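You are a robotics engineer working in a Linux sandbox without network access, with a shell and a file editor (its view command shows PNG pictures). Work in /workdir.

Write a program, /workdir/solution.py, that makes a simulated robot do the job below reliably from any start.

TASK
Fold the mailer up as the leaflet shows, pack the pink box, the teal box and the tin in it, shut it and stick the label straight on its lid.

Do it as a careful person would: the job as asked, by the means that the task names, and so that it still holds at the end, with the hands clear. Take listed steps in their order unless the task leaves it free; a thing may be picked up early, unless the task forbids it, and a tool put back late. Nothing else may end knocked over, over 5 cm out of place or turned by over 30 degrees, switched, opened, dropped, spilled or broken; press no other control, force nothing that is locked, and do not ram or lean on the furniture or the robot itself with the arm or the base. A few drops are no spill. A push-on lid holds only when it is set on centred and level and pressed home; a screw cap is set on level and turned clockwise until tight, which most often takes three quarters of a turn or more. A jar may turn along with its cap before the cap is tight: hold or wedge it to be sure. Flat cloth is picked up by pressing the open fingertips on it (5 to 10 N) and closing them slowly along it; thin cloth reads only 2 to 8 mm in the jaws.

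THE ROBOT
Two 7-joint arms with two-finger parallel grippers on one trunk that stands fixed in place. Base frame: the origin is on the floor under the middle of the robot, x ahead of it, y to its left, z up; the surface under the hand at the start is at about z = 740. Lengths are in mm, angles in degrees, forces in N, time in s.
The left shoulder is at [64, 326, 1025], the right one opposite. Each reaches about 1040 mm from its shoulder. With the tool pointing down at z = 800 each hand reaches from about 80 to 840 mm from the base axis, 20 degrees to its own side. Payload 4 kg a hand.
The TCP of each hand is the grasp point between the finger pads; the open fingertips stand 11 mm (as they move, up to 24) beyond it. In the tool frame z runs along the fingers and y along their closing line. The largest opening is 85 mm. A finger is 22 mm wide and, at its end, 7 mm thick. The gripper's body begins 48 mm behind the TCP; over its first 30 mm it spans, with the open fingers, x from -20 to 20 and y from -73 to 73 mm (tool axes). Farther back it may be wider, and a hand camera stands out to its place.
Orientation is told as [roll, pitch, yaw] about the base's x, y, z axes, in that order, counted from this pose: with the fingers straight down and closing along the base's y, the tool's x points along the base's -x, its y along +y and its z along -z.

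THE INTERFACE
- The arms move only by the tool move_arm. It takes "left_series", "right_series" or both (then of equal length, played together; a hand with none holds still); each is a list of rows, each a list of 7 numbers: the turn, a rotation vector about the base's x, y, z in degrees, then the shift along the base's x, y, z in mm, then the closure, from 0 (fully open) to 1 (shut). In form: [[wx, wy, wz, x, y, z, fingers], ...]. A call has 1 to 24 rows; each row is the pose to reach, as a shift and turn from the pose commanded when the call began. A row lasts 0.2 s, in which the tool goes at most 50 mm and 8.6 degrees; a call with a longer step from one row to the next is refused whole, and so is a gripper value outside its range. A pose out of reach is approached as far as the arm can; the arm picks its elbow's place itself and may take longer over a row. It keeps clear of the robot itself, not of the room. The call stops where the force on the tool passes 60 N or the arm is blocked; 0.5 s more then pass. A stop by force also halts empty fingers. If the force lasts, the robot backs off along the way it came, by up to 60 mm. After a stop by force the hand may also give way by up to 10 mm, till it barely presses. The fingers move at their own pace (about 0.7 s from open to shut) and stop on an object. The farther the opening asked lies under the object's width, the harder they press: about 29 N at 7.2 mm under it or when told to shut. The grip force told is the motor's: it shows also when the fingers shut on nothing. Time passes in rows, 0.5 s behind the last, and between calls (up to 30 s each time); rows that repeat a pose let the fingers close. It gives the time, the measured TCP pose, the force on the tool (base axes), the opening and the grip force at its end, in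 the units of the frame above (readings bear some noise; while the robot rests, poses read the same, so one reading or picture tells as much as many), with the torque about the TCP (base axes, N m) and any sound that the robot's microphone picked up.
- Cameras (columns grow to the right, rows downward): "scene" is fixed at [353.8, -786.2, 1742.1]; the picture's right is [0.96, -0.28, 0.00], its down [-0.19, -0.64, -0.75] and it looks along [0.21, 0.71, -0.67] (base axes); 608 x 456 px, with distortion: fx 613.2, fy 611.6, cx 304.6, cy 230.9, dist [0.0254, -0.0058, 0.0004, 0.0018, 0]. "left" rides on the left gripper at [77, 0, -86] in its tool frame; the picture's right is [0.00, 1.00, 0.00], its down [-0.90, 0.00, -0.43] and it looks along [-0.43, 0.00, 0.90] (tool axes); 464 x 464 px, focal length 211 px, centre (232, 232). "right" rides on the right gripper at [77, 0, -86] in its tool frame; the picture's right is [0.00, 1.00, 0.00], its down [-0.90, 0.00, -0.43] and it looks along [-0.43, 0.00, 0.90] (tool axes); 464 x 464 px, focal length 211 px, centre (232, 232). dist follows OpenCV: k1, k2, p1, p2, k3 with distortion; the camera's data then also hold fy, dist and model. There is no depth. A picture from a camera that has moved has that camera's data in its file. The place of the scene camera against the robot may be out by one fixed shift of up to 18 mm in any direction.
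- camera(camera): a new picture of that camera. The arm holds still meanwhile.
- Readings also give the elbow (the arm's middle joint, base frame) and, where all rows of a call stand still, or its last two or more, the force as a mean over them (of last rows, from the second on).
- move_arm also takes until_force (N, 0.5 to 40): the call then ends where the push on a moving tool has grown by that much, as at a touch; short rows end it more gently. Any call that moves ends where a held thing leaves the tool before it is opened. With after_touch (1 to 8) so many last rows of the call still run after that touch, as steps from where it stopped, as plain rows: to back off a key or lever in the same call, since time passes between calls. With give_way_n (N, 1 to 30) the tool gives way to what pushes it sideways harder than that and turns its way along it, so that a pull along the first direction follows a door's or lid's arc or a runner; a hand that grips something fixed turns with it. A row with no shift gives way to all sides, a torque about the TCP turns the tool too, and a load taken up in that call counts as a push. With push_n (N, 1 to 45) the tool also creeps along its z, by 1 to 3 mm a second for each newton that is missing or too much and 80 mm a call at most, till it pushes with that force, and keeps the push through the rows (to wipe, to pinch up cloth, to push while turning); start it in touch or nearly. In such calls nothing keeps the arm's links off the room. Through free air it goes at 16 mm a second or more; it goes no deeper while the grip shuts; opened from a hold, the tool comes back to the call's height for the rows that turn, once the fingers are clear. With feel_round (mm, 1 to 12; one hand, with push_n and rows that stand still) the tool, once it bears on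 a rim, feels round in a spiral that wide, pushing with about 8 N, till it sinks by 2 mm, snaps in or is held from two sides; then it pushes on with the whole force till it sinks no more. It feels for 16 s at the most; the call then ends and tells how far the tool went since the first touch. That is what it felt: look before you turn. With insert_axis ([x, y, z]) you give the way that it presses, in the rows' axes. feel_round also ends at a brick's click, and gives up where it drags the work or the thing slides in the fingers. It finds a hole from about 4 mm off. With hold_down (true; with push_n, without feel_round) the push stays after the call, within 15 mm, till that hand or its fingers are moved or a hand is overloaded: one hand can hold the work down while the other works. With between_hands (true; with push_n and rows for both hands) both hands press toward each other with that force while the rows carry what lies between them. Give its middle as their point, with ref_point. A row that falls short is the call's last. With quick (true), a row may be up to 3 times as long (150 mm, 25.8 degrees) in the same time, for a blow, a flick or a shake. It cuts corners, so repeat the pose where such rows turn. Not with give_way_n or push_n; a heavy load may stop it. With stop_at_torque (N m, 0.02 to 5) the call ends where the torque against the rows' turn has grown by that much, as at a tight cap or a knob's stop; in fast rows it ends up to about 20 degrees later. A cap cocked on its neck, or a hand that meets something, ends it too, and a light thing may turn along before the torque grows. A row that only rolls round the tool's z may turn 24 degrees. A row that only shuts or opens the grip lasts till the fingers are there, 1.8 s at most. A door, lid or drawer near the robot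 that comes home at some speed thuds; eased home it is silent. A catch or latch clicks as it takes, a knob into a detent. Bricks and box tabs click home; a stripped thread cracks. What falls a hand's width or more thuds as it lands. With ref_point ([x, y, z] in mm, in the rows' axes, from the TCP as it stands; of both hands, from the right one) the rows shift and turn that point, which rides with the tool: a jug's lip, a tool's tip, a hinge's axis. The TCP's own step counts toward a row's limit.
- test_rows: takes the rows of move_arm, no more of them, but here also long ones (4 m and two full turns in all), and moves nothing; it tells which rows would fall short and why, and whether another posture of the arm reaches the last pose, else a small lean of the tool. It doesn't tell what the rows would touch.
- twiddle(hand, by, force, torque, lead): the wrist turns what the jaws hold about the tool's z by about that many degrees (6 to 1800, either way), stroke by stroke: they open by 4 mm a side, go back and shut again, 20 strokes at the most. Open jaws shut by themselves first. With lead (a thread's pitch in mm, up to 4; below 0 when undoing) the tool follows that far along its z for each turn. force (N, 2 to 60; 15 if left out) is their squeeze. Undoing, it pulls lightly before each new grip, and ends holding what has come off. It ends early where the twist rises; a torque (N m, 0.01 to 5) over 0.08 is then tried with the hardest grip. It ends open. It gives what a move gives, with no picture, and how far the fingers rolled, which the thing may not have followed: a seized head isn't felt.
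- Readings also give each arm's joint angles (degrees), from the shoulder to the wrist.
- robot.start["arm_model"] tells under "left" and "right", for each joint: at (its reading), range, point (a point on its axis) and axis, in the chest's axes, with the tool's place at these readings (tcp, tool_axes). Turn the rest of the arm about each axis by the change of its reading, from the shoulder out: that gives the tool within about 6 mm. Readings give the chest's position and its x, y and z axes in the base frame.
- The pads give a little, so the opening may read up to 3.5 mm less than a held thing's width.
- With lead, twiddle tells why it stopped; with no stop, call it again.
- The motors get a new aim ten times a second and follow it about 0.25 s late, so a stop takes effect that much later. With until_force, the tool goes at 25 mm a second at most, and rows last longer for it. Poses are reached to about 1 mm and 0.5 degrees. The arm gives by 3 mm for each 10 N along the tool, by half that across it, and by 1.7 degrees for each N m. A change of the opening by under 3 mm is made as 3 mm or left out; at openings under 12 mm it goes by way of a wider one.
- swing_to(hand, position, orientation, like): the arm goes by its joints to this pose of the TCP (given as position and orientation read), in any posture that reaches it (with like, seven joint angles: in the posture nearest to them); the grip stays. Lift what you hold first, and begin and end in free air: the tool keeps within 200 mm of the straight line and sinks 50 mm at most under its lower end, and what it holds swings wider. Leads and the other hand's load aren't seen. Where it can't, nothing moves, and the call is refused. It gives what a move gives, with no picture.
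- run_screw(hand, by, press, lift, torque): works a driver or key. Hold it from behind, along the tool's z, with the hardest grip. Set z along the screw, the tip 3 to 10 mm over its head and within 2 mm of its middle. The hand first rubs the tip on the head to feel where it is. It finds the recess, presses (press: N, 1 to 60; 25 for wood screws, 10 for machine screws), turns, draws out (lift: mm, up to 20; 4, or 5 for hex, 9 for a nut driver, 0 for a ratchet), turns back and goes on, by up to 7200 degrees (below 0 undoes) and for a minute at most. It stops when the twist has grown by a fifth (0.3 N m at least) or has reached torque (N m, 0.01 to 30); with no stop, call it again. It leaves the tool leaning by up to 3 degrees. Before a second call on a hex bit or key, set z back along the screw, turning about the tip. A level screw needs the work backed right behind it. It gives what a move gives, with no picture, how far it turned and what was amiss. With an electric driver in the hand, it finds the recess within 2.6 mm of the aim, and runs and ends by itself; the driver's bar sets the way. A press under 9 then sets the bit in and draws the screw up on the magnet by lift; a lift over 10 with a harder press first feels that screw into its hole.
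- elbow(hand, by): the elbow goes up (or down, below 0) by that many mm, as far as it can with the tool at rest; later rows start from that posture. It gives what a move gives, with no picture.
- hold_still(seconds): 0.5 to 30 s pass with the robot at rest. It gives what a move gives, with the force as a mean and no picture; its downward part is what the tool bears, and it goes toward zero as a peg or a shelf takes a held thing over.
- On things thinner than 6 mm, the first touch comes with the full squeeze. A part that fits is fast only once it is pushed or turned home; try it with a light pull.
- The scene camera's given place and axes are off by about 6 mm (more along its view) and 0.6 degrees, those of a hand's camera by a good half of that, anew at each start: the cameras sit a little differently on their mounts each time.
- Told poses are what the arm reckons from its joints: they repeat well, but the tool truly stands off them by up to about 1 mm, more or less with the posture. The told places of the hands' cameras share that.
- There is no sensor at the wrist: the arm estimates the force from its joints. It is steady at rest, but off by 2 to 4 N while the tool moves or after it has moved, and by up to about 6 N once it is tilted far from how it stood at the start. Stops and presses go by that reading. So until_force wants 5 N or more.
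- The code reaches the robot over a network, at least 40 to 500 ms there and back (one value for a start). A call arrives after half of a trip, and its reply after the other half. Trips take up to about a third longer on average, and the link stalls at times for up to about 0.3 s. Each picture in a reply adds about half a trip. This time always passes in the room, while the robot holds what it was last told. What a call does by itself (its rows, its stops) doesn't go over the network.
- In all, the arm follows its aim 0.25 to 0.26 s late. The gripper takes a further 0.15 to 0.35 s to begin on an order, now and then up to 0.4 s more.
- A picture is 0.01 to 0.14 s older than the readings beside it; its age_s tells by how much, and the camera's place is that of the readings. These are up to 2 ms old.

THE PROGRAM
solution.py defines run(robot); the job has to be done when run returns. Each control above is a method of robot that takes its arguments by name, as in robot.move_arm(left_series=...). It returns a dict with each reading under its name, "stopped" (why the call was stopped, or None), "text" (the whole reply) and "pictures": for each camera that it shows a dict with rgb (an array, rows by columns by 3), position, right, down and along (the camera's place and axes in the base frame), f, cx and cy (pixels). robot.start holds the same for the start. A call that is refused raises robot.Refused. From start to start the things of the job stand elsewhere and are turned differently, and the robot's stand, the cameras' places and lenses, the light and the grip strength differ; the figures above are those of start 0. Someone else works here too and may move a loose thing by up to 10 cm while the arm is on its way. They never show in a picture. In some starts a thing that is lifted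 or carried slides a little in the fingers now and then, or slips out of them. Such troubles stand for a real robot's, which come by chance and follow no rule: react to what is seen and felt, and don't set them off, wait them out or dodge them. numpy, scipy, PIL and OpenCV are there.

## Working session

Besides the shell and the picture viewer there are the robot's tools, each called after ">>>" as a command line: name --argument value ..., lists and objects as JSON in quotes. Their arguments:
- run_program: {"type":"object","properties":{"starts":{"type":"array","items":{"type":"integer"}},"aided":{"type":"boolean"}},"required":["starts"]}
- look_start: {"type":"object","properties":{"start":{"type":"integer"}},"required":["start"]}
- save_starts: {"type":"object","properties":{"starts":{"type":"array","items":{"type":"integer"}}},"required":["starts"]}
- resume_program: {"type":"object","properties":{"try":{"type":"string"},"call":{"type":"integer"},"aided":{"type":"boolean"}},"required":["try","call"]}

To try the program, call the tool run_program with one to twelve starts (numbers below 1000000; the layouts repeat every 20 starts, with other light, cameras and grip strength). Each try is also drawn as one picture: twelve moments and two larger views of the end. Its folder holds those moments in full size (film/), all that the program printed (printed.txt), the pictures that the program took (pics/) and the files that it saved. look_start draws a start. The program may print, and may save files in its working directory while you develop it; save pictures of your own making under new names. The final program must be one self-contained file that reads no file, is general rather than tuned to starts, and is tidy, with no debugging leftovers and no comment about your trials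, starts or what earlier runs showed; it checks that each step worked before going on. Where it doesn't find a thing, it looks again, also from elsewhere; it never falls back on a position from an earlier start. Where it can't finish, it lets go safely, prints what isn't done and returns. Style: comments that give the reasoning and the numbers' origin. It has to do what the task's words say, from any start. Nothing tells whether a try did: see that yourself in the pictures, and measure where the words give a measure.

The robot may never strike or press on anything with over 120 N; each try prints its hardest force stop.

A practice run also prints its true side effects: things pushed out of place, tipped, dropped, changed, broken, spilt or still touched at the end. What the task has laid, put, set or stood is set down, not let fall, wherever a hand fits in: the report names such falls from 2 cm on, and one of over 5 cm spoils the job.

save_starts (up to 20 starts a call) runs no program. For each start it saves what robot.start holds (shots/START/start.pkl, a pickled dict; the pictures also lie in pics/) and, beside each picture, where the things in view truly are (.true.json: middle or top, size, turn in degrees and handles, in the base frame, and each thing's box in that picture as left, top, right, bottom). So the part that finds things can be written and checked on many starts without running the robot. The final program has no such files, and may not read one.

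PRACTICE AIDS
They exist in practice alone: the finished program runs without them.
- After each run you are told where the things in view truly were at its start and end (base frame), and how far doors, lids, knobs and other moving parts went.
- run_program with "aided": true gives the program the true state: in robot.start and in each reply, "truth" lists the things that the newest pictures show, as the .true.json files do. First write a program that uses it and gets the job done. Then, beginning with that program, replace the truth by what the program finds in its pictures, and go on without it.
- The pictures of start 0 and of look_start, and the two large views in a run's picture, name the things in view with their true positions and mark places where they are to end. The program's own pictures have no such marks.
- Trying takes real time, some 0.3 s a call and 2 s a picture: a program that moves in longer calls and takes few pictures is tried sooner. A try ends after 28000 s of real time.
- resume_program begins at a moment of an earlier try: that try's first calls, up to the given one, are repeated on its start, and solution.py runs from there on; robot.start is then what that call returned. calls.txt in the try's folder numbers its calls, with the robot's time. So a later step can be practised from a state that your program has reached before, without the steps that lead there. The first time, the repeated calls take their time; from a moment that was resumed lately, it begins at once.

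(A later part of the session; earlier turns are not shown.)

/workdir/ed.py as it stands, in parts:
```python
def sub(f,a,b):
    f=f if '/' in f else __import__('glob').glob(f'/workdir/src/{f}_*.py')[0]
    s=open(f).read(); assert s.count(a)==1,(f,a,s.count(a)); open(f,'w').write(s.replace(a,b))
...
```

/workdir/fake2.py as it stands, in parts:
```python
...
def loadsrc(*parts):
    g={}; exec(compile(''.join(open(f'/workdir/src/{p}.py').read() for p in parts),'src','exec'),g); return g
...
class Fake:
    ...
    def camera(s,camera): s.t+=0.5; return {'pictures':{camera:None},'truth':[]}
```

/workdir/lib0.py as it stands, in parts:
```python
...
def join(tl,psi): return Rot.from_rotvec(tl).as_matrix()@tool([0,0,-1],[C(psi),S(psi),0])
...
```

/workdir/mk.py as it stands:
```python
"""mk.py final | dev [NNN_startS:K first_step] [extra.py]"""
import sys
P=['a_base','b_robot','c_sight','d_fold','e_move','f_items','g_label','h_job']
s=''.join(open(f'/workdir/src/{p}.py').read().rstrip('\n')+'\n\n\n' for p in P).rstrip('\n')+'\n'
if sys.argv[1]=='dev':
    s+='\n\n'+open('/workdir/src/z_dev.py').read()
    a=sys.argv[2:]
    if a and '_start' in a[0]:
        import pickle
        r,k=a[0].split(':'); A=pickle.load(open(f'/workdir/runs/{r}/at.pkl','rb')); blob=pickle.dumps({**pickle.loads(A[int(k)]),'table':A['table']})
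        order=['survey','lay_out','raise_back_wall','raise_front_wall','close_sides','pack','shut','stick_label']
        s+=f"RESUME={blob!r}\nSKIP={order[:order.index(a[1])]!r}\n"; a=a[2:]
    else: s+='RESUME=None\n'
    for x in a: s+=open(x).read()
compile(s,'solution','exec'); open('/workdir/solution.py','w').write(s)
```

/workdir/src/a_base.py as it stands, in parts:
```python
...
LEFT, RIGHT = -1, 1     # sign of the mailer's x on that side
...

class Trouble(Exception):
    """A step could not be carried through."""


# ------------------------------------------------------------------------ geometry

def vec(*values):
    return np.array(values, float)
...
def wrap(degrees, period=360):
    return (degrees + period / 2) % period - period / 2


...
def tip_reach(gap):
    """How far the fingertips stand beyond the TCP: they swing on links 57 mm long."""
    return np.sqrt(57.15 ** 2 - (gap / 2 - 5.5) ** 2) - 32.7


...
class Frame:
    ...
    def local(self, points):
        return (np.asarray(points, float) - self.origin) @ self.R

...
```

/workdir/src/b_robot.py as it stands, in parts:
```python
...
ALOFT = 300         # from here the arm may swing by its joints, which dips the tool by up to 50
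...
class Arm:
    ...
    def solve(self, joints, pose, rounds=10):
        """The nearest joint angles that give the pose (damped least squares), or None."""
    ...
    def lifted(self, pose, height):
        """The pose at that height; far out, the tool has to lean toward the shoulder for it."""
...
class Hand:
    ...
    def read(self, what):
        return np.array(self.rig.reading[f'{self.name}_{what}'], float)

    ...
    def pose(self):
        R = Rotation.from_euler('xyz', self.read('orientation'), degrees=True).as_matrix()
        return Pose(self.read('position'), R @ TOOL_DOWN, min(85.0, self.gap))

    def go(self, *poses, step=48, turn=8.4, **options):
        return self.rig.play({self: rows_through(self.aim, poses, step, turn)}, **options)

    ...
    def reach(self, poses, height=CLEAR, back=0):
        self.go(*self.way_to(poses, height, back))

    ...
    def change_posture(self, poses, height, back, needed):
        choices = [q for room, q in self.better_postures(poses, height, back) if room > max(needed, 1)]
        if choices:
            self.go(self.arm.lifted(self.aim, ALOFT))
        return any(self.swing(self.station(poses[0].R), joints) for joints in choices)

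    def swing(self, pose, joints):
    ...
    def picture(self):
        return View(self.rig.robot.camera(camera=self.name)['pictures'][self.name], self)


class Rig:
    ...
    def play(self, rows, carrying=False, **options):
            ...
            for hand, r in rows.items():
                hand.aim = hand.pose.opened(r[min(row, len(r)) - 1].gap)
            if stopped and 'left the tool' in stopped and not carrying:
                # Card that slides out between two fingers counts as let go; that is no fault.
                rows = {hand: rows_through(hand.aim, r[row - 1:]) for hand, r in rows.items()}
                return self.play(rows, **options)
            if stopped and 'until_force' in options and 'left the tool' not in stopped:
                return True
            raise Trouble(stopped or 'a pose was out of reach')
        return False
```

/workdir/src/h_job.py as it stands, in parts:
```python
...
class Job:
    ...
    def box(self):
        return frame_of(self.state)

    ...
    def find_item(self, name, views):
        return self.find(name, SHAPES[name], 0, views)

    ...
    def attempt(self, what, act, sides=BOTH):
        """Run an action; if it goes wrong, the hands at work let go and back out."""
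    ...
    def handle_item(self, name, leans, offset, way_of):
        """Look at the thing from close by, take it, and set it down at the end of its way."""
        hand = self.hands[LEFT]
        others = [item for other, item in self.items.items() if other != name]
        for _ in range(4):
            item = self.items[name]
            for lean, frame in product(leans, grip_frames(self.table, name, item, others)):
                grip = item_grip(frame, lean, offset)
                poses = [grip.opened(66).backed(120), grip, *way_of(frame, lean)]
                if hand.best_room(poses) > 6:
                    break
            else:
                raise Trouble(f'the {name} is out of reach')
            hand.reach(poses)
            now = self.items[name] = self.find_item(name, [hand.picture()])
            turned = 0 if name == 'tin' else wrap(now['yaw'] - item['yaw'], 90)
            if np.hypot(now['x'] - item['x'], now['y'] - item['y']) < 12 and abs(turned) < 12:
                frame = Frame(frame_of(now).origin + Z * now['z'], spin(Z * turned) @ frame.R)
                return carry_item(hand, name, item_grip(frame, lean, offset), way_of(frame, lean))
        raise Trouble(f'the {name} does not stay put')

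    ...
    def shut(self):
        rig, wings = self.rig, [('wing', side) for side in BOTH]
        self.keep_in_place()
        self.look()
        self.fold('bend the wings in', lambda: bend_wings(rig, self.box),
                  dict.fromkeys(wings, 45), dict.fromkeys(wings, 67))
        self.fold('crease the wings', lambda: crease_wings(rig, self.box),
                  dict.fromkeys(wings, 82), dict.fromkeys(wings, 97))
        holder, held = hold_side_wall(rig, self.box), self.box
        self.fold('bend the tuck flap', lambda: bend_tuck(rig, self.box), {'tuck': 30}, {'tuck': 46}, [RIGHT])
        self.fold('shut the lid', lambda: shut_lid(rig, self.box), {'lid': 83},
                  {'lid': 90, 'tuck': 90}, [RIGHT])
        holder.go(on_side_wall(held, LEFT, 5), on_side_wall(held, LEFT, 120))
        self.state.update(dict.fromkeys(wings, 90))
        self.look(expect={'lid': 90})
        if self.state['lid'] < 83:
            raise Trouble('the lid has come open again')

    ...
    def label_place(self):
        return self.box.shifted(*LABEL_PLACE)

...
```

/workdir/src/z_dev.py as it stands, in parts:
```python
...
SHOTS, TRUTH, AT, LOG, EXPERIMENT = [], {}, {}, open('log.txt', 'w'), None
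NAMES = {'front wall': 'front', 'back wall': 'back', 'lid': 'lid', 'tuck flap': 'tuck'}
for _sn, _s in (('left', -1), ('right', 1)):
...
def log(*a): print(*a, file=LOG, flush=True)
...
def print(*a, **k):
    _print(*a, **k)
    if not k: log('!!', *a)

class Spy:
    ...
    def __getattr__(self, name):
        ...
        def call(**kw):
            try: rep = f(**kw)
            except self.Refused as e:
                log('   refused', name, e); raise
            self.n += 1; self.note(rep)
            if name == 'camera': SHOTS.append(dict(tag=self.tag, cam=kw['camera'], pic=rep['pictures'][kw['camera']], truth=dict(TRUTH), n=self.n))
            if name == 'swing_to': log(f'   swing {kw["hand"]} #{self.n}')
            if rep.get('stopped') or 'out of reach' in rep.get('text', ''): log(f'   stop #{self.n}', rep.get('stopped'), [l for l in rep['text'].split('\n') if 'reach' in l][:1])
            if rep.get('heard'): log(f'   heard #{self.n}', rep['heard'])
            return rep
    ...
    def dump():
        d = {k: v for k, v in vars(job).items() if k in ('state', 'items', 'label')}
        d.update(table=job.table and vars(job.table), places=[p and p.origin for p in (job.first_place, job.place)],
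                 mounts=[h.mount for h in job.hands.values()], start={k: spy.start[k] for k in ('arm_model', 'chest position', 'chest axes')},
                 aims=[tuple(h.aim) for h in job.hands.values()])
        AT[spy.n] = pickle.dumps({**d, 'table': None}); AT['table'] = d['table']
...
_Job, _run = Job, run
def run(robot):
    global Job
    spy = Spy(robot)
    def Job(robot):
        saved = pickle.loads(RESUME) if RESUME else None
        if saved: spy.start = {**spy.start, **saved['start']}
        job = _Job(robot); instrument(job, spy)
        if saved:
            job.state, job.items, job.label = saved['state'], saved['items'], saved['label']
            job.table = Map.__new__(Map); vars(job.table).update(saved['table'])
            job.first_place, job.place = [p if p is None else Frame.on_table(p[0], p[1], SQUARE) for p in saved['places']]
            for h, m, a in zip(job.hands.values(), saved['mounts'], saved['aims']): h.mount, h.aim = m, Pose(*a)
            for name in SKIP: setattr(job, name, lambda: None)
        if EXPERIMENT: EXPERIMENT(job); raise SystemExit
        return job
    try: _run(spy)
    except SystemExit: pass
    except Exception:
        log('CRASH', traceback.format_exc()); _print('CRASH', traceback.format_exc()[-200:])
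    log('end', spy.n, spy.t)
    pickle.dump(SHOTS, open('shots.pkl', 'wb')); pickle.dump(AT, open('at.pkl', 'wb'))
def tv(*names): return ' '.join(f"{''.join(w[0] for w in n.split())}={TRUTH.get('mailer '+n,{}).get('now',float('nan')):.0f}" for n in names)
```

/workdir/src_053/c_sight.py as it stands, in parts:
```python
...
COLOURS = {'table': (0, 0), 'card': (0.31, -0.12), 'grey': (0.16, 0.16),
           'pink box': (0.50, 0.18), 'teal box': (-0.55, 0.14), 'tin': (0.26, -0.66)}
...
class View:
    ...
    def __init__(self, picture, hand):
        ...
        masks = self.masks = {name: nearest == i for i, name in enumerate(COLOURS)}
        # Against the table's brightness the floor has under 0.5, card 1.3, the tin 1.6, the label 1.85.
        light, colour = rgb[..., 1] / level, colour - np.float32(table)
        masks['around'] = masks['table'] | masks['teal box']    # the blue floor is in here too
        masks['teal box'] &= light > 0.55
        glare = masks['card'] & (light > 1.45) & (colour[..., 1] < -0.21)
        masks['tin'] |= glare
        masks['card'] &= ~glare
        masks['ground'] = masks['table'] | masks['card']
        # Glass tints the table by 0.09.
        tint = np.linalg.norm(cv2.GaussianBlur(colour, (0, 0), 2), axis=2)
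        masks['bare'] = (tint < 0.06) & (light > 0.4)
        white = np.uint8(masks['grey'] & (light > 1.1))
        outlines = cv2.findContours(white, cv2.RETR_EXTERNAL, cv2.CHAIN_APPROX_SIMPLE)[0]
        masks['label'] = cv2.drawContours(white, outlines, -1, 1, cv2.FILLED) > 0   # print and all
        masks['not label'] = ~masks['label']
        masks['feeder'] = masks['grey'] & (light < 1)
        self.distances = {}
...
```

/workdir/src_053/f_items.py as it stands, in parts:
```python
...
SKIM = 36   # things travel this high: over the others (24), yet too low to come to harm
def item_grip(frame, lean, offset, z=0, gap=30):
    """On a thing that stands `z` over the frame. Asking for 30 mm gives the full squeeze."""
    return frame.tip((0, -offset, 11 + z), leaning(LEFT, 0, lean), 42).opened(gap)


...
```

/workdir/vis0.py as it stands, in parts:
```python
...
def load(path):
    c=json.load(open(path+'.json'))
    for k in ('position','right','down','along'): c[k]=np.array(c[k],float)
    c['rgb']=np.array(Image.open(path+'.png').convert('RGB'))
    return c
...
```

```bash
cd /workdir && python3 - <<'E'
import re
s=open('src/z_dev.py').read()
s=s.replace("""            if rep.get('heard'):""","""            if name != 'camera': JOINTS.append((self.n, name, self.tag, [rep.get(h + '_joint angles') for h in ('left', 'right')], [(rep.get(h + '_position'), rep.get(h + '_orientation'), rep.get(h + '_contact_force'), rep.get(h + '_finger_gap')) for h in ('left', 'right')], kw))
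            if rep.get('heard'):""")
s=s.replace("NAMES = {'front wall'","JOINTS = []\nNAMES = {'front wall'",1)
s=s.replace("pickle.dump(AT, open('at.pkl', 'wb'))","pickle.dump(AT, open('at.pkl', 'wb')); pickle.dump(JOINTS, open('joints.pkl', 'wb'))")
open('src/z_dev.py','w').write(s)
E
cat > x_j.py <<'E'

def EXPERIMENT(job):
    L,R=job.hands.values()
    log(L.read('joint angles'))
    play=job.rig.play
    def p(rows,**k):
        q=L.read('joint angles')
        if L in rows:
            for r in rows[L]:
                q=L.arm.solve(q,r)
        try: return play(rows,**k)
        finally: log('   pred',q.round(0),'real',L.read('joint angles'),L.pose.p,L.read('elbow'))
    job.rig.play=p
    job.attempt('x',lambda: job.lay_out_first(),[LEFT])
def lay_out_first(self):
    def way(frame, lean):
        return [item_grip(frame, lean, 0, SKIM)]
    self.handle_item('pink box', (12, 25, 38), 0, way)
_Job.lay_out_first=lay_out_first
E
python3 mk.py dev 060_start5:22 lay_out x_j.py; sed -n 1,16p runs/060_start5/calls.txt; python3 - <<'E'
import pickle
s=pickle.load(open('/workdir/shots/5/start.pkl','rb'))
print(s['arm_model']['left'])
E
```

```text
1 1.4 s move_arm
2 9.0 s swing_to
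3 17.4 s swing_to
4 19.5 s move_arm
5 19.5 s camera
6 20.1 s camera
7 23.4 s move_arm
8 23.5 s camera
9 24.0 s camera
10 28.6 s move_arm
11 28.7 s camera
12 29.2 s camera
13 30.6 s move_arm
14 39.0 s swing_to
15 40.1 s move_arm
16 52.4 s swing_to
{'at': [47.01, 17.81, 73.0, 95.78, -17.35, 79.28, -151.52], 'range': [[-175.0, 175.0], [-126.0, 126.0], [-175.0, 175.0], [2.0, 145.0], [-175.0, 175.0], [-117.0, 117.0], [-175.0, 175.0]], 'point': [[60.0, 330.0, -128.4], [63.9, 333.7, 0.0], [112.5, 290.9, 200.3], [159.0, 238.3, 398.7], [341.6, 330.5, 358.3], [433.2, 380.0, 338.7], [433.5, 379.8, 171.3]], 'axis': [[0.0, 0.0, -1.0], [0.7315, 0.6818, 0.0], [0.2086, -0.2238, 0.9521], [-0.4068, 0.8654, 0.2925], [0.8638, 0.4686, -0.1849], [-0.4769, 0.8789, -0.0005], [0.0012, 0.0001, -1.0]], 'slides': [False, False, False, False, False, False, False], 'tcp': [433.7, 379.8, 29.2], 'tool_axes': [[-1.0, -0.0001, -0.0012], [-0.0001, 1.0, 0.0001], [0.0012, 0.0001, -1.0]]}
```

>>> resume_program --try "060_start5" --call 22 --aided true

```text
start 5: the program ran to its end; ended at 105 s after 11 calls; force stops 0; side effects: none; picture: runs/061_start5/film.png
truly, at the start (base frame, mm): mailer middle [597.0, 107.0, 741.0], turned -145.0 degrees; pink box middle [592.0, 330.0, 752.0], turned -145.0 degrees; mailer inside top [599.0, 104.0, 743.0], turned -145.0 degrees; teal box middle [666.0, 384.0, 752.0], turned -28.0 degrees; tin middle [482.0, 245.0, 750.0], turned 82.0 degrees; label middle [529.0, -360.0, 816.0], turned -113.0 degrees; clear hood middle [533.0, 535.0, 768.0], turned -90.0 degrees; mailer right inner wall middle [456.0, 7.0, 741.0], turned to 0.0 degrees (shut 90.0, open 0.0); mailer right wall top middle [478.0, 23.0, 741.0], turned to 0.0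 degrees (shut 90.0, open 0.0); mailer right outer wall middle [501.0, 39.0, 741.0], turned to -0.0 degrees (shut 90.0, open 0.0); mailer right front ear middle [464.0, 102.0, 741.0], turned to -0.0 degrees (shut 90.0, open 0.0); mailer right back ear middle [548.0, -16.0, 741.0], turned to 0.0 degrees (shut 90.0, open 0.0); rose gold name plate middle [683.0, 462.0, 760.0], turned -90.0 degrees; mailer right lid wing middle [601.0, -70.0, 741.0], turned to 0.0 degrees (shut 90.0, open 0.0); mailer front wall middle [554.0, 167.0, 741.0], turned to 0.0 degrees (shut 90.0, open 0.0); mailer left front ear middle [646.0, 231.0, 741.0], turned to -0.0 degrees (shut 90.0, open 0.0)
truly, at the end (base frame, mm): mailer middle [597.0, 107.0, 741.0], turned -145.0 degrees; pink box middle [592.0, 330.0, 752.0], turned -145.0 degrees; mailer inside top [599.0, 104.0, 743.0], turned -145.0 degrees; teal box middle [666.0, 384.0, 752.0], turned -28.0 degrees; tin middle [482.0, 245.0, 750.0], turned 82.0 degrees; label middle [529.0, -360.0, 816.0], turned -113.0 degrees; mailer left front ear middle [646.0, 231.0, 741.0], turned to -0.0 degrees (shut 90.0, open 0.0); mailer front wall middle [554.0, 167.0, 741.0], turned to 0.0 degrees (shut 90.0, open 0.0); mailer left outer wall middle [693.0, 176.0, 741.0], turned to -0.0 degrees (shut 90.0, open 0.0); mailer left wall top middle [716.0, 192.0, 741.0], turned to 0.0 degrees (shut 90.0, open 0.0); mailer left inner wall middle [738.0, 207.0, 741.0], turned to 0.0 degrees (shut 90.0, open 0.0); label feeder middle [577.0, -381.0, 777.0], turned -113.0 degrees; rose gold name plate middle [683.0, 462.0, 760.0], turned -90.0 degrees; mailer right front ear middle [464.0, 102.0, 741.0], turned to -0.0 degrees (shut 90.0, open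 0.0); mailer left back ear middle [730.0, 112.0, 741.0], turned to 0.0 degrees (shut 90.0, open 0.0); clear hood middle [533.0, 535.0, 768.0], turned -90.0 degrees
truly, parts that move: mailer right inner wall turns from 90 (shut) to 0 (open) degrees: 0 at the start, 0 to 0 on the way, 0 at the end; mailer right wall top turns from 90 (shut) to 0 (open) degrees: 0 at the start, 0 to 0 on the way, 0 at the end; mailer right outer wall turns from 90 (shut) to 0 (open) degrees: -0 at the start, -0 to -0 on the way, -0 at the end; mailer right front ear turns from 90 (shut) to 0 (open) degrees: -0 at the start, -0 to -0 on the way, -0 at the end; mailer right back ear turns from 90 (shut) to 0 (open) degrees: 0 at the start, 0 to 0 on the way, 0 at the end; mailer right lid wing turns from 90 (shut) to 0 (open) degrees: 0 at the start, 0 to 0 on the way, 0 at the end; mailer front wall turns from 90 (shut) to 0 (open) degrees: 0 at the start, 0 to 0 on the way, 0 at the end; mailer left front ear turns from 90 (shut) to 0 (open) degrees: -0 at the start, -0 to -0 on the way, -0 at the end
While trying to x: a pose was out of reach
```

```bash
cd /workdir && cat runs/061_start5/log.txt | cut -c1-250; python3 - <<'E'
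import pickle,numpy as np
for j in pickle.load(open('/workdir/runs/061_start5/joints.pkl','rb')): print(j[0],j[1],j[3][0],j[4][0][:2])
E
cat runs/061_start5/pics/*left.json | head -c 600
```

```text
[  -6.6   55.3  -44.    60.1 -144.2  -76.7  -31.4]
x #0
   pred [ -16.   35.  -35.   97. -142.  -51.  -72.] real [ -15.9   35.5  -34.7   96.7 -142.6  -50.8  -71.3] [569.8 314.2 890.3] [ 289.9  402.1 1370. ]
   pred [ -16.   36.  -35.   97. -143.  -51.  -71.] real [ -16.    35.5  -34.8   96.7 -142.6  -50.8  -71.2] [569.9 314.2 890.3] [ 290.1  402.8 1368.9]
   swing right #4
   pred [ -26.   48.  -87.   67. -123.  -96.  136.] real [ -26.4   49.   -89.    67.7 -121.7  -96.5  135.9] [ 599.6  258.9 1080.2] [ 336.   480.  1305.1]
  pink box #7 592,330,-145 err 2.9,3.3,-2.8
   stop #8 None ['left hand out of reach, approached as far as the arm can: row 7 (row 7: joint 6, 7 at its end (1 is at the shoulder); short by 8.0 mm and 4.0 degrees)']
   pred [-35.  78. -89.  99. -90. -88. 264.] real [ -24.6   77.1 -118.7   81.1  -90.8 -117.2  175.4] [594.  283.9 979.6] [ 426.   514.  1124.1]
!! While trying to x: a pose was out of reach
   pred [ -25.   77. -119.   81.  -91. -117.  175.] real [ -24.6   77.  -118.6   81.   -90.8 -117.2  175.4] [594.  283.8 979.9] [ 424.9  514.1 1125.1]
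   stop #10 None ['left hand out of reach, approached as far as the arm can: row 3 (row 3: joint 6, 7 at its end (1 is at the shoulder); short by 17.0 mm and 0.0 degrees)']
   pred [ -24.   72. -121.   76.  -93. -120.  177.] real [ -24.7   72.6 -118.1   78.6  -94.5 -117.4  175.4] [ 587.   282.5 1012.5] [ 417.1  511.  1155.9]
   stop #11 None ['left hand out of reach, approached as far as the arm can: row 1 (row 1: joint 6, 7 at its end (1 is at the shoulder); short by 9.0 mm and 1.0 degrees)']
   pred [ -24.   71. -119.   76.  -95. -118.  177.] real [ -24.7   71.8 -118.3   78.5  -94.8 -117.5  175.3] [ 585.8  281.3 1019.4] [ 414.9  510.  1160.9]
end 11 105.4
1 move_arm [-15.9, 35.5, -34.7, 96.7, -142.6, -50.8, -71.3] ([569.8, 314.2, 890.3], [0.1, -11.9, 35.4])
3 move_arm [-16.0, 35.5, -34.8, 96.7, -142.6, -50.8, -71.2] ([569.9, 314.2, 890.3], [0.1, -11.8, 35.4])
4 swing_to [-16.0, 35.5, -34.8, 96.7, -142.6, -50.8, -71.2] ([569.9, 314.3, 890.3], [0.1, -11.8, 35.4])
5 move_arm [-26.4, 49.0, -89.0, 67.7, -121.7, -96.5, 135.9] ([599.6, 258.9, 1080.2], [0.0, 10.2, 179.6])
8 move_arm [-24.6, 77.1, -118.7, 81.1, -90.8, -117.2, 175.4] ([594.0, 283.9, 979.6], [-7.6, 3.5, 126.3])
9 move_arm [-24.6, 77.0, -118.6, 81.0, -90.8, -117.2, 175.4] ([594.0, 283.8, 979.9], [-7.6, 3.5, 126.3])
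10 move_arm [-24.7, 72.6, -118.1, 78.6, -94.5, -117.4, 175.4] ([587.0, 282.5, 1012.5], [-7.6, 3.5, 126.8])
11 move_arm [-24.7, 71.8, -118.3, 78.5, -94.8, -117.5, 175.3] ([585.8, 281.3, 1019.4], [-8.1, 3.8, 126.8])
{"position": [495.1, 261.0, 957.3], "right": [-0.5795, 0.815, 0.0024], "down": [0.6491, 0.4598, 0.6062], "along": [0.4929, 0.3528, -0.7953], "f": 210.9, "cx": 232.0, "cy": 232.0, "age_s": 0.024}{"position": [661.2, 259.3, 1176.9], "right": [-0.0066, -1.0, -0.0005], "down": [-0.9643, 0.0063, 0.2647], "along": [-0.2646, 0.0023, -0.9643], "f": 210.9, "cx": 232.0, "cy": 232.0, "age_s": 0.042}
```

```bash
cd /workdir && cat vt.py | head -40; ls runs/061_start5/pics; python3 - <<'E'
import pickle,numpy as np,cv2
from fake2 import loadsrc
G=loadsrc('a_base','b_robot','c_sight')
class H: mount=np.zeros(6)
out=[]
for run,n in (('060_start5',24),('060_start3',None)):
    S=pickle.load(open(f'runs/{run}/shots.pkl','rb'))
    if n is None:
        print([(s['n'],s['tag']) for s in S if 'pink' in s['tag']]); n=[s['n'] for s in S if 'pack the pink' in s['tag']][0]
    s=[s for s in S if s['n']==n][0]
    v=G['View'](s['pic'],H)
    print(G['sightings'](G['SHAPES']['pink box'],[v],0), v.masks['pink box'].sum())
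    im=cv2.resize(s['pic']['rgb'],None,fx=2,fy=2); m=im.copy(); m[v.masks['pink box']]=(255,0,255); m[v.masks['card']]=(255,160,0); m[v.masks['table']]=(0,100,0); m[v.masks['grey']]=(200,200,200)
    out.append(np.hstack([im,m]))
cv2.imwrite('v/m1.png',cv2.resize(np.vstack(out),None,fx=.6,fy=.6,interpolation=cv2.INTER_AREA)[...,::-1])
E
```

```text
import pickle,time,sys,numpy as np,cv2
from fake2 import loadsrc
G=loadsrc('a_base','b_robot','c_sight','d_fold'); globals().update({k:v for k,v in G.items() if k[0]!='_'})
class H:
    def __init__(s,n): s.name=n; s.mount=np.zeros(6)
NAMES={'front wall':'front','back wall':'back','lid':'lid','tuck flap':'tuck'}
for sn,s in (('left',-1),('right',1)):
    NAMES.update({f'{sn} front ear':('ear',s,-1),f'{sn} back ear':('ear',s,1),f'{sn} lid wing':('wing',s),f'{sn} outer wall':('outer',s),f'{sn} wall top':('top',s),f'{sn} inner wall':('inner',s)})
def tstate(T):
    t=T['mailer']; st={'x':t['centre'][0],'y':t['centre'][1],'yaw':t['yaw']}
    for n,k in NAMES.items(): st[k]=T.get('mailer '+n,{}).get('now',0)
    return st
def loadrun(r):
    S=pickle.load(open(f'/workdir/runs/{r}/shots.pkl','rb')); hs={n:H(n) for n in ('left','right')}
    return S,hs
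PAL={'table':(0,120,0),'card':(200,150,80),'grey':(128,128,128),'pink box':(255,100,180),'teal box':(0,200,220),'tin':(255,255,0),'label':(255,255,255)}
def show(v,rgb=None,solids=(),rows=640):
    im=np.zeros((*v.size,3),np.uint8)
    if rgb is None:
        for k,c in PAL.items(): im[v.masks[k]]=c
    else: im=cv2.resize(rgb,None,fx=2,fy=2)
    for so in solids:
        a,b,t=v.outline(so); C=np.vstack(so)
        for p in v.project(C[a]*(1-t)+C[b]*t): cv2.circle(im,(int(round(p[0]*16)),int(round(p[1]*16))),16,(255,0,0),-1,cv2.LINE_AA,4)
    return im[:rows]
def save(ims,cols,scale=1,name='v/m1.png'):
    ims=list(ims)+[np.zeros_like(ims[0])]*(-len(ims)%cols)
    im=np.vstack([np.hstack(ims[i:i+cols]) for i in range(0,len(ims),cols)])
    cv2.imwrite('/workdir/'+name,cv2.resize(im,None,fx=scale,fy=scale,interpolation=cv2.INTER_AREA)[...,::-1])
033_left.json
033_left.png
040_left.json
040_left.png
041_right.json
041_right.png
[{'x': np.float64(591.5208869542399), 'y': np.float64(326.9565135095453), 'yaw': np.float64(-145.31735367201387), 'z': 0}] 7018
[(24, 'move the pink box aside'), (31, 'move the pink box aside'), (207, 'pack the pink box'), (209, 'pack the pink box'), (210, 'pack the pink box')]
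[] 6435
```

View /workdir/v/m1.png

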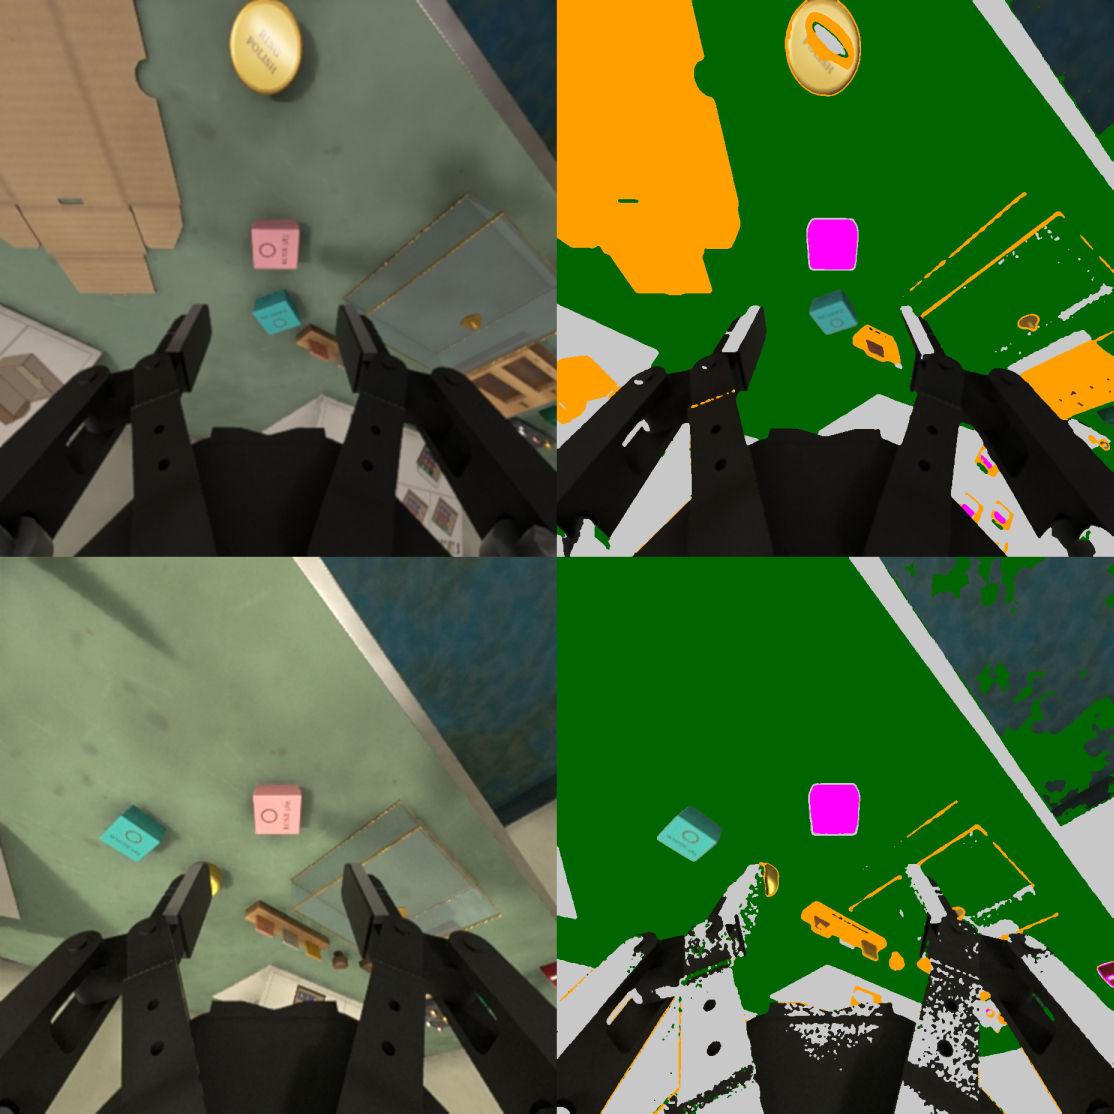

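```bash
cd /workdir && cat ed.py && cp -r src src_060 && python3 - <<'E'
from ed import *
sub('c',"""        masks['ground'] = masks['table'] | masks['card']
""","""        # Pink blurs into the table's green by way of grey; that fringe is shared out between them.
        fringe = masks['grey'] & (cv2.dilate(np.uint8(masks['pink box']), np.ones((9, 9))) > 0)
        masks['pink box'] |= fringe & (colour[..., 0] > COLOURS['pink box'][0] / 2)
        masks['ground'] = masks['table'] | masks['card'] | fringe & ~masks['pink box']
""")
sub('a','''class Trouble(Exception):
    """A step could not be carried through."""
''','''class Trouble(Exception):
    """A step could not be carried through."""


class OutOfReach(Trouble):
    """The arm fell short of a pose, without having touched anything."""
''')
sub('b',"""            raise Trouble(stopped or 'a pose was out of reach')
""","""            raise Trouble(stopped) if stopped else OutOfReach('a pose was out of reach')
""")
sub('b',"""        if choices:
            self.go(self.arm.lifted(self.aim, ALOFT))
""","""        if choices:
            with suppress(OutOfReach):  # with a joint at its stop, the swing is the only way on
                self.go(self.arm.lifted(self.aim, ALOFT))
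""")
sub('h',"""            hand.reach(poses)
            now = self.items[name] = self.find_item(name, [hand.picture()])
            turned = 0 if name == 'tin' else wrap(now['yaw'] - item['yaw'], 90)
            if np.hypot(now['x'] - item['x'], now['y'] - item['y']) < 12 and abs(turned) < 12:
""","""            hand.reach(poses)
            now = self.items[name] = self.find_item(name, [hand.picture()])
            turned = 0 if name == 'tin' else wrap(now['yaw'] - item['yaw'], 90)
            if np.hypot(now['x'] - item['x'], now['y'] - item['y']) < 12 and abs(turned) < 12:
                if np.linalg.norm(hand.aim.p - poses[0].p) > 5:     # it had to look from elsewhere
                    hand.reach(poses)
""")
sub('h',"{'lid': 83},","{'lid': 77},")
sub('h',"self.state['lid'] < 83","self.state['lid'] < 77")
E
python3 - <<'E'
import pickle,glob,numpy as np,cv2
from fake2 import loadsrc
G=loadsrc('a_base','b_robot','c_sight')
class H:
    def __init__(s,m): s.mount=m
for f in sorted(glob.glob('runs/060_*/shots.pkl')):
    S=pickle.load(open(f,'rb')); A=pickle.load(open(f.replace('shots','at'),'rb')); k=[k for k in A if k!='table'][0]; m=pickle.loads(A[k])['mounts']; o=[]
    for s in S:
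        for name in G['ITEMS']:
            if name in s['tag'] and s['cam']=='left' and name in s['truth'] and s['pic']['position'][2]<1000:
                v=G['View'](s['pic'],H(m[0])); r=G['sightings'](G['SHAPES'][name],[v],0); t=s['truth'][name]
                if not r: o.append(f"{name[:2]}#{s['n']}:none"); continue
                q=G['fit'](G['SHAPES'][name],[v],r[0],G['POSE_DOUBT'])[1]
                o.append(f"{name[:2]}:{r[0]['x']-t['centre'][0]:.0f},{r[0]['y']-t['centre'][1]:.0f},{0 if name=='tin' else G['wrap'](r[0]['yaw']-t['yaw'],90):.0f} q{q:.2f}")
    print(f[9:16],' '.join(o))
E
grep -h "lid=" runs/060_*/log.txt | grep -o " l=[-0-9]*([0-9?]*)" | tr '\n' ' '
```

```text
def sub(f,a,b):
    f=f if '/' in f else __import__('glob').glob(f'/workdir/src/{f}_*.py')[0]
    s=open(f).read(); assert s.count(a)==1,(f,a,s.count(a)); open(f,'w').write(s.replace(a,b))
def between(f,a,b,new):
    f=__import__('glob').glob(f'/workdir/src/{f}_*.py')[0]
    s=open(f).read(); assert s.count(a)==1,(f,a,s.count(a)); i=s.index(a); j=s.index(b,i+1) if b else len(s); open(f,'w').write(s[:i]+new+s[j:])
start0/ pi:1,-1,1 q0.92 pi:1,-2,-0 q0.86 te:1,-2,-0 q0.72 te:1,-1,1 q0.73 pi:1,-1,0 q0.89 te:1,-1,0 q0.66 ti:1,-0,0 q0.89 ti:1,-0,0 q0.89 ti:2,-1,0 q0.89
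start1/ pi:0,-1,0 q0.93 pi:-0,-1,0 q0.74 te:-1,-1,-1 q0.63 te:-1,-1,0 q0.62 ti:2,-0,0 q0.68 ti:1,-0,0 q0.59 pi:-0,-1,1 q0.92 te:-1,-0,-1 q0.62 ti:1,-0,0 q0.70
start12 pi:1,2,0 q0.93 pi:1,1,-0 q0.93 te:-0,3,-1 q0.67 te:0,2,-0 q0.68 pi:-0,2,-0 q0.93 pi:-1,3,-1 q0.93 te:0,3,-0 q0.63 ti:1,3,0 q0.90
start15 pi:0,3,0 q0.93 pi:0,3,0 q0.94 te:2,1,-1 q0.64 te:2,1,-1 q0.62 ti:2,1,0 q0.89 ti:3,0,0 q0.85 pi:0,3,-1 q0.93 te:2,1,-1 q0.60 ti:3,1,0 q0.87
start2/ pi:0,0,-0 q0.92 pi:0,-0,-0 q0.92 ti:1,-0,0 q0.85 ti:1,0,0 q0.65 pi:0,-0,-0 q0.92 te:0,0,1 q0.92 ti:1,-0,0 q0.89 ti:1,-1,0 q0.89
start3/ pi:0,-0,-0 q0.93 pi:1,1,0 q0.94 te:1,1,-0 q0.93 te:1,-0,-0 q0.94 ti:2,0,0 q0.79 ti:3,1,0 q0.59 pi:1,1,-0 q0.92
start4/ pi:-0,-1,1 q0.93 pi:-0,-1,1 q0.81 te:-0,0,-0 q0.73 te:-1,-0,1 q0.67 ti:0,-0,0 q0.85 ti:0,-0,0 q0.86
start5/ pi:2,0,-0 q0.92 pi:2,0,0 q0.92 ti:2,1,0 q0.83 pi:1,0,-1 q0.92 te:2,2,-0 q0.92 ti:3,1,0 q0.77
start6/ te:1,0,2 q0.93 te:1,-0,0 q0.94 ti:1,-1,0 q0.89 ti:1,1,0 q0.89 ti:1,0,0 q0.83 pi:0,-1,-1 q0.91 te:1,0,0 q0.92 ti:1,0,0 q0.85
start7/ pi:-1,0,0 q0.93 pi:1,0,0 q0.94 te:-1,1,-0 q0.65 te:-0,2,-0 q0.66 ti:-1,1,0 q0.89 ti:-0,1,0 q0.79 pi:-1,1,1 q0.92 te:-2,2,0 q0.92 ti:-1,2,0 q0.89
```

```bash
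cd /workdir && cat > x_lay.py <<'E'

def lab():
    t=TRUTH.get('label'); f=TRUTH.get('label feeder')
    return t
def EXPERIMENT(job):
    L,R=job.hands.values(); spy=job.rig.robot
    play=job.rig.play; on=[0]
    def p(rows,**k):
        try: return play(rows,**k)
        finally:
            if on[0]:
                spy.camera(camera=on[0].name); t=TRUTH['label']; place=job.label_place()
                log('  ',spy.n,[h.name for h in rows],'label',place.local(t['centre']).round(0),round(wrap(t['yaw']-job.state['yaw'])),t['tilt'],t['foot_top_z'],'lid',TRUTH['mailer lid']['now'],TRUTH['mailer lid']['centre'][2],
                    *[(h.read('contact_force')@job.box.R).round(0) for h in (L,R)],L.gap,R.gap,[place.local(h.pose.p+h.pose.R[:,2]*tip_reach(h.gap)).round(0) for h in (L,R)])
    job.rig.play=p
    global lay_label
    l0=lay_label
    def lay_label(hand,*a):
        on[0]=job.hands[-hand.side]; l0(hand,*a)
    job.attempt('label',job.move_label)
    spy.camera(camera='scene')
E
python3 mk.py dev 060_start1:285 stick_label x_lay.py
```

```text
(no output)
```

>>> resume_program --try "060_start1" --call 285 --aided true

```text
start 1: the program ran to its end; ended at 861 s after 29 calls; force stops 0; side effects: none; picture: runs/062_start1/film.png
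truly, at the start (base frame, mm): mailer middle [535.0, -51.0, 741.0], turned 49.0 degrees; pink box middle [531.0, 247.0, 752.0], turned -129.0 degrees; mailer inside top [532.0, -48.0, 743.0], turned 49.0 degrees; teal box middle [380.0, 207.0, 752.0], turned 8.0 degrees; tin middle [755.0, 283.0, 750.0], turned -36.0 degrees; label middle [570.0, -342.0, 816.0], turned -90.0 degrees; mailer right lid wing middle [489.0, 121.0, 741.0], turned to 0.0 degrees (shut 90.0, open 0.0); mailer left wall top middle [439.0, -161.0, 741.0], turned to 0.0 degrees (shut 90.0, open 0.0); mailer left inner wall middle [421.0, -181.0, 741.0], turned to 0.0 degrees (shut 90.0, open 0.0); mailer left outer wall middle [457.0, -140.0, 741.0], turned to -0.0 degrees (shut 90.0, open 0.0); mailer left back ear middle [407.0, -87.0, 741.0], turned to 0.0 degrees (shut 90.0, open 0.0); mailer left front ear middle [516.0, -182.0, 741.0], turned to -0.0 degrees (shut 90.0, open 0.0); mailer right back ear middle [553.0, 81.0, 741.0], turned to 0.0 degrees (shut 90.0, open 0.0); mailer tuck flap middle [373.0, 91.0, 741.0], turned to -0.0 degrees (shut 90.0, open 0.0); mailer lid middle [424.0, 46.0, 741.0], turned to -0.0 degrees (shut 90.0, open 0.0); mailer left lid wing middle [358.0, -29.0, 741.0], turned to 0.0 degrees (shut 90.0, open 0.0)
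truly, at the end (base frame, mm): mailer middle [593.0, 37.0, 741.0], turned -84.0 degrees; pink box middle [610.0, 87.0, 755.0], turned -174.0 degrees; mailer inside top [597.0, 38.0, 743.0], turned -84.0 degrees; teal box middle [619.0, -7.0, 755.0], turned 6.0 degrees; tin middle [582.0, 36.0, 753.0], turned -42.0 degrees; label middle [599.0, 27.0, 791.0], turned -82.0 degrees; mailer right wall top middle [602.0, -52.0, 790.0], turned to 93.6 degrees (shut 90.0, open 0.0); mailer lid middle [593.0, 38.0, 788.0], turned to 91.5 degrees (shut 90.0, open 0.0); mailer front wall middle [543.0, 33.0, 766.0], turned to 89.3 degrees (shut 90.0, open 0.0); mailer right lid wing middle [601.0, -42.0, 771.0], turned to 96.8 degrees (shut 90.0, open 0.0); mailer tuck flap middle [546.0, 33.0, 765.0], turned to 87.9 degrees (shut 90.0, open 0.0); mailer left wall top middle [584.0, 127.0, 790.0], turned to 93.2 degrees (shut 90.0, open 0.0); mailer right inner wall middle [601.0, -49.0, 766.0], turned to 85.5 degrees (shut 90.0, open 0.0); mailer right back ear middle [629.0, -50.0, 764.0], turned to 89.4 degrees (shut 90.0, open 0.0); mailer right outer wall middle [602.0, -56.0, 766.0], turned to 89.4 degrees (shut 90.0, open 0.0); mailer back wall middle [642.0, 42.0, 766.0], turned to 91.3 degrees (shut 90.0, open 0.0)
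truly, parts that move: mailer right lid wing turns from 90 (shut) to 0 (open) degrees: 0 at the start, -0.4 to 172 on the way, 96.8 at the end; mailer left wall top turns from 90 (shut) to 0 (open) degrees: 0 at the start, -0.7 to 98 on the way, 93.2 at the end; mailer left inner wall turns from 90 (shut) to 0 (open) degrees: 0 at the start, 0 to 109.4 on the way, 86 at the end; mailer left outer wall turns from 90 (shut) to 0 (open) degrees: -0 at the start, -1.6 to 90.5 on the way, 89.4 at the end; mailer left back ear turns from 90 (shut) to 0 (open) degrees: 0 at the start, -75.2 to 147.3 on the way, 89.4 at the end; mailer left front ear turns from 90 (shut) to 0 (open) degrees: -0 at the start, -76.7 to 149 on the way, 89.4 at the end; mailer right back ear turns from 90 (shut) to 0 (open) degrees: 0 at the start, -75.1 to 143.1 on the way, 89.4 at the end; mailer tuck flap turns from 90 (shut) to 0 (open) degrees: -0 at the start, -0 to 121.6 on the way, 87.9 at the end
```

```bash
cd /workdir && cat runs/062_start1/log.txt | sed 's/np.float64//g' | cut -c1-250; python3 - <<'E'
import pickle,numpy as np,cv2
S=[s for s in pickle.load(open('/workdir/runs/062_start1/shots.pkl','rb')) if s['n']>3 and s['cam']!='scene']
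ims=[cv2.resize(s['pic']['rgb'][60:330,100:370],(400,400),interpolation=cv2.INTER_CUBIC) for s in S][:12]
for im,s in zip(ims,S): cv2.putText(im,str(s['n']),(5,20),0,.7,(255,255,0),2)
ims+=[ims[0]*0]*(-len(ims)%4)
cv2.imwrite('v/m1.png',np.vstack([np.hstack(ims[i:i+4]) for i in range(0,len(ims),4)])[...,::-1])
E
```

```text
label #0
  label #2 570,-342,-90 err 1.6,0.5,-0.0
  label grip left LabelGrip(skew=15, camera=-1)
   swing left #5
   in hand [-6.   0.3  0. ] 3.7 0.73
   16 ['right'] label [ 0.  2. 96.] -3 35 [817.0, 855.0] lid 91.5 788.0 [-2.  2. -1.] [-0.  2. -1.] 0.3 0.0 [array([-31., -16., 110.]), array([ 22.,  17., 126.])]
   18 ['left'] label [-6.  1. 60.] 3 12 [791.0, 809.0] lid 91.4 788.0 [-1.  3. -1.] [-0.  2. -1.] 0.3 0.0 [array([-35., -23.,  64.]), array([ 22.,  17., 125.])]
   20 ['right'] label [-6.  1. 60.] 3 12 [791.0, 809.0] lid 91.4 788.0 [-2.  3. -1.] [-2.  0.  1.] 0.3 0.0 [array([-35., -22.,  65.]), array([22., 17., 66.])]
   22 ['right'] label [-6.  1. 60.] 2 9 [790.0, 809.0] lid 91.5 788.0 [-1.  3. -1.] [ 1. -3.  9.] 0.3 0.0 [array([-35., -22.,  65.]), array([22., 17., 56.])]
   24 ['left'] label [-6.  1. 55.] 2 11 [790.0, 799.0] lid 91.5 788.0 [-1.  3. -0.] [ 1. -2.  9.] 9.9 0.0 [array([-44., -55.,  89.]), array([22., 17., 56.])]
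   26 ['left'] label [-7.  2. 54.] 2 10 [790.0, 799.0] lid 91.5 788.0 [-2.  3. -1.] [ 0. -2.  9.] 9.9 0.0 [array([-43., -54., 148.]), array([22., 18., 56.])]
   28 ['right'] label [-7.  2. 51.] 2 0 [790.0, 792.0] lid 91.5 788.0 [-3.  2. -2.] [-1.  1. -3.] 9.9 0.0 [array([-43., -54., 147.]), array([ 22.,  16., 144.])]
end 29 860.3
```

View /workdir/v/m1.png

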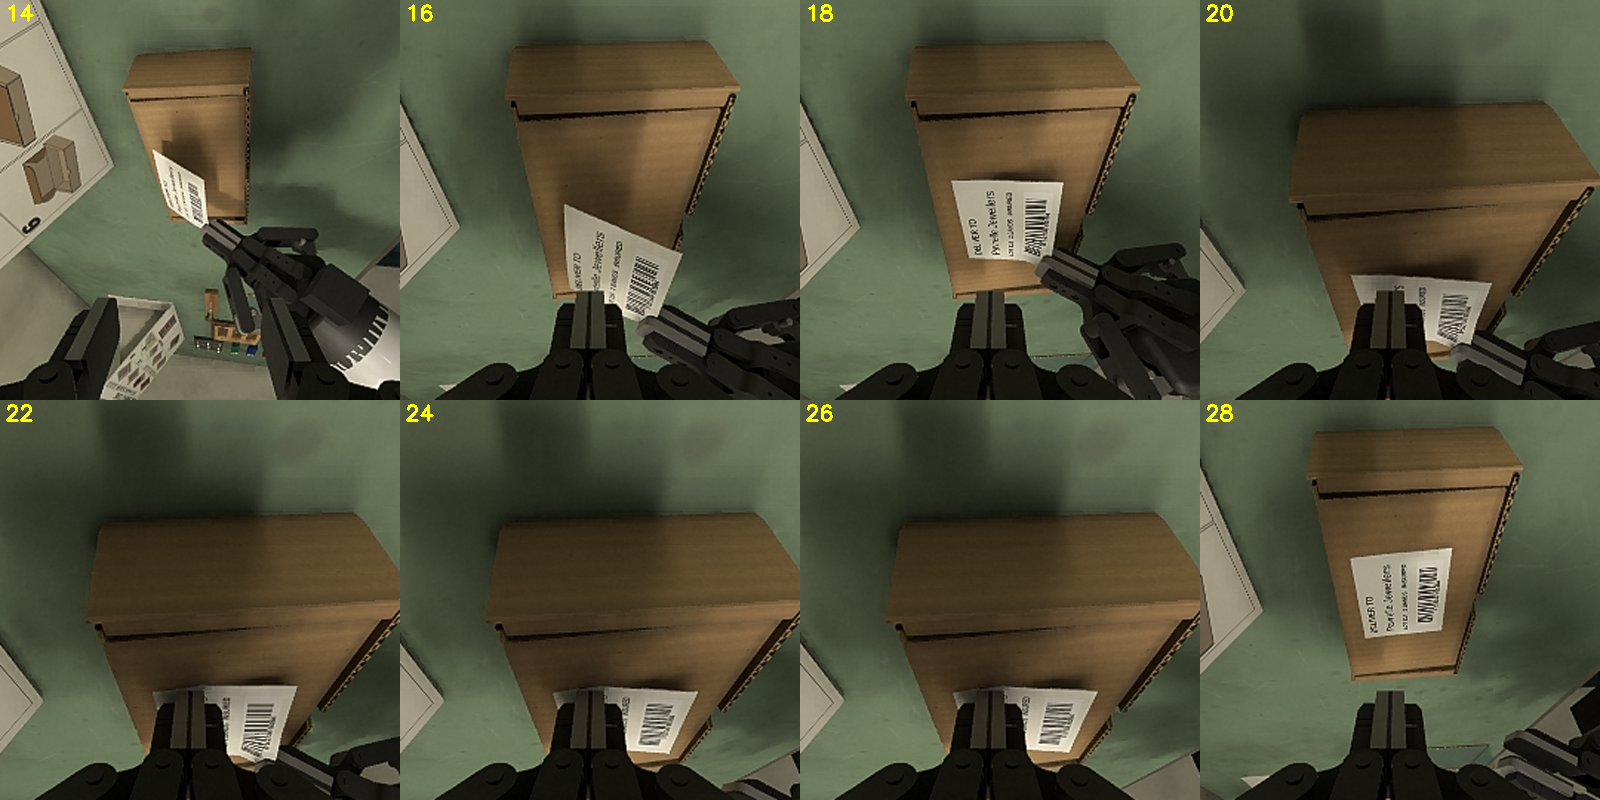

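```bash
cd /workdir; python3 - <<'E'
import pickle,numpy as np,cv2
ims=[]
for r,lo,hi in ((1,292,309),(5,322,339)):
    S=[s for s in pickle.load(open(f'/workdir/runs/060_start{r}/shots.pkl','rb')) if lo<s['n']<=hi]
    for s in S:
        print(r,s['n'],s['cam'],s['truth']['label'])
        im=cv2.resize(s['pic']['rgb'][60:400,60:400],(480,480),interpolation=cv2.INTER_CUBIC); cv2.putText(im,f"{r} {s['n']} {s['cam']}",(5,20),0,.7,(255,255,0),2); ims.append(im)
cv2.imwrite('v/m1.png',np.vstack([np.hstack(ims[i:i+3]) for i in range(0,len(ims),3)])[...,::-1])
E
sed -n 296,310p runs/060_start1/calls.txt | tr '\n' ';'
```

```text
1 299 right {'name': 'label', 'centre': [600.0, 21.0, 835.0], 'size': [76.0, 60.0, 0.0], 'yaw': -87.0, 'tilt': 35, 'foot_top_z': [816.0, 854.0], 'n': 299}
1 308 left {'name': 'label', 'centre': [506.0, 129.0, 959.0], 'size': [76.0, 60.0, 0.0], 'yaw': -175.0, 'tilt': 57, 'foot_top_z': [930.0, 988.0], 'n': 308}
1 309 right {'name': 'label', 'centre': [506.0, 129.0, 959.0], 'size': [76.0, 60.0, 0.0], 'yaw': -175.0, 'tilt': 58, 'foot_top_z': [930.0, 987.0], 'n': 309}
5 329 right {'name': 'label', 'centre': [592.0, -6.0, 831.0], 'size': [76.0, 60.0, 0.0], 'yaw': -88.0, 'tilt': 36, 'foot_top_z': [812.0, 851.0], 'n': 329}
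5 338 left {'name': 'label', 'centre': [515.0, 180.0, 748.0], 'size': [76.0, 60.0, 0.0], 'yaw': 13.0, 'tilt': 168, 'foot_top_z': [741.0, 756.0], 'n': 338}
5 339 right {'name': 'label', 'centre': [518.0, 182.0, 740.0], 'size': [76.0, 60.0, 0.0], 'yaw': 6.0, 'tilt': 180, 'foot_top_z': [740.0, 741.0], 'n': 339}
296 832.6 s move_arm;297 837.1 s move_arm;298 843.0 s move_arm;299 843.2 s camera;300 845.5 s move_arm;301 849.5 s move_arm;302 850.7 s move_arm;303 852.8 s move_arm;304 857.5 s move_arm;305 858.6 s move_arm;306 859.9 s move_arm;307 863.3 s move_arm;308 863.5 s camera;309 864.1 s camera;310 868.9 s move_arm;
```

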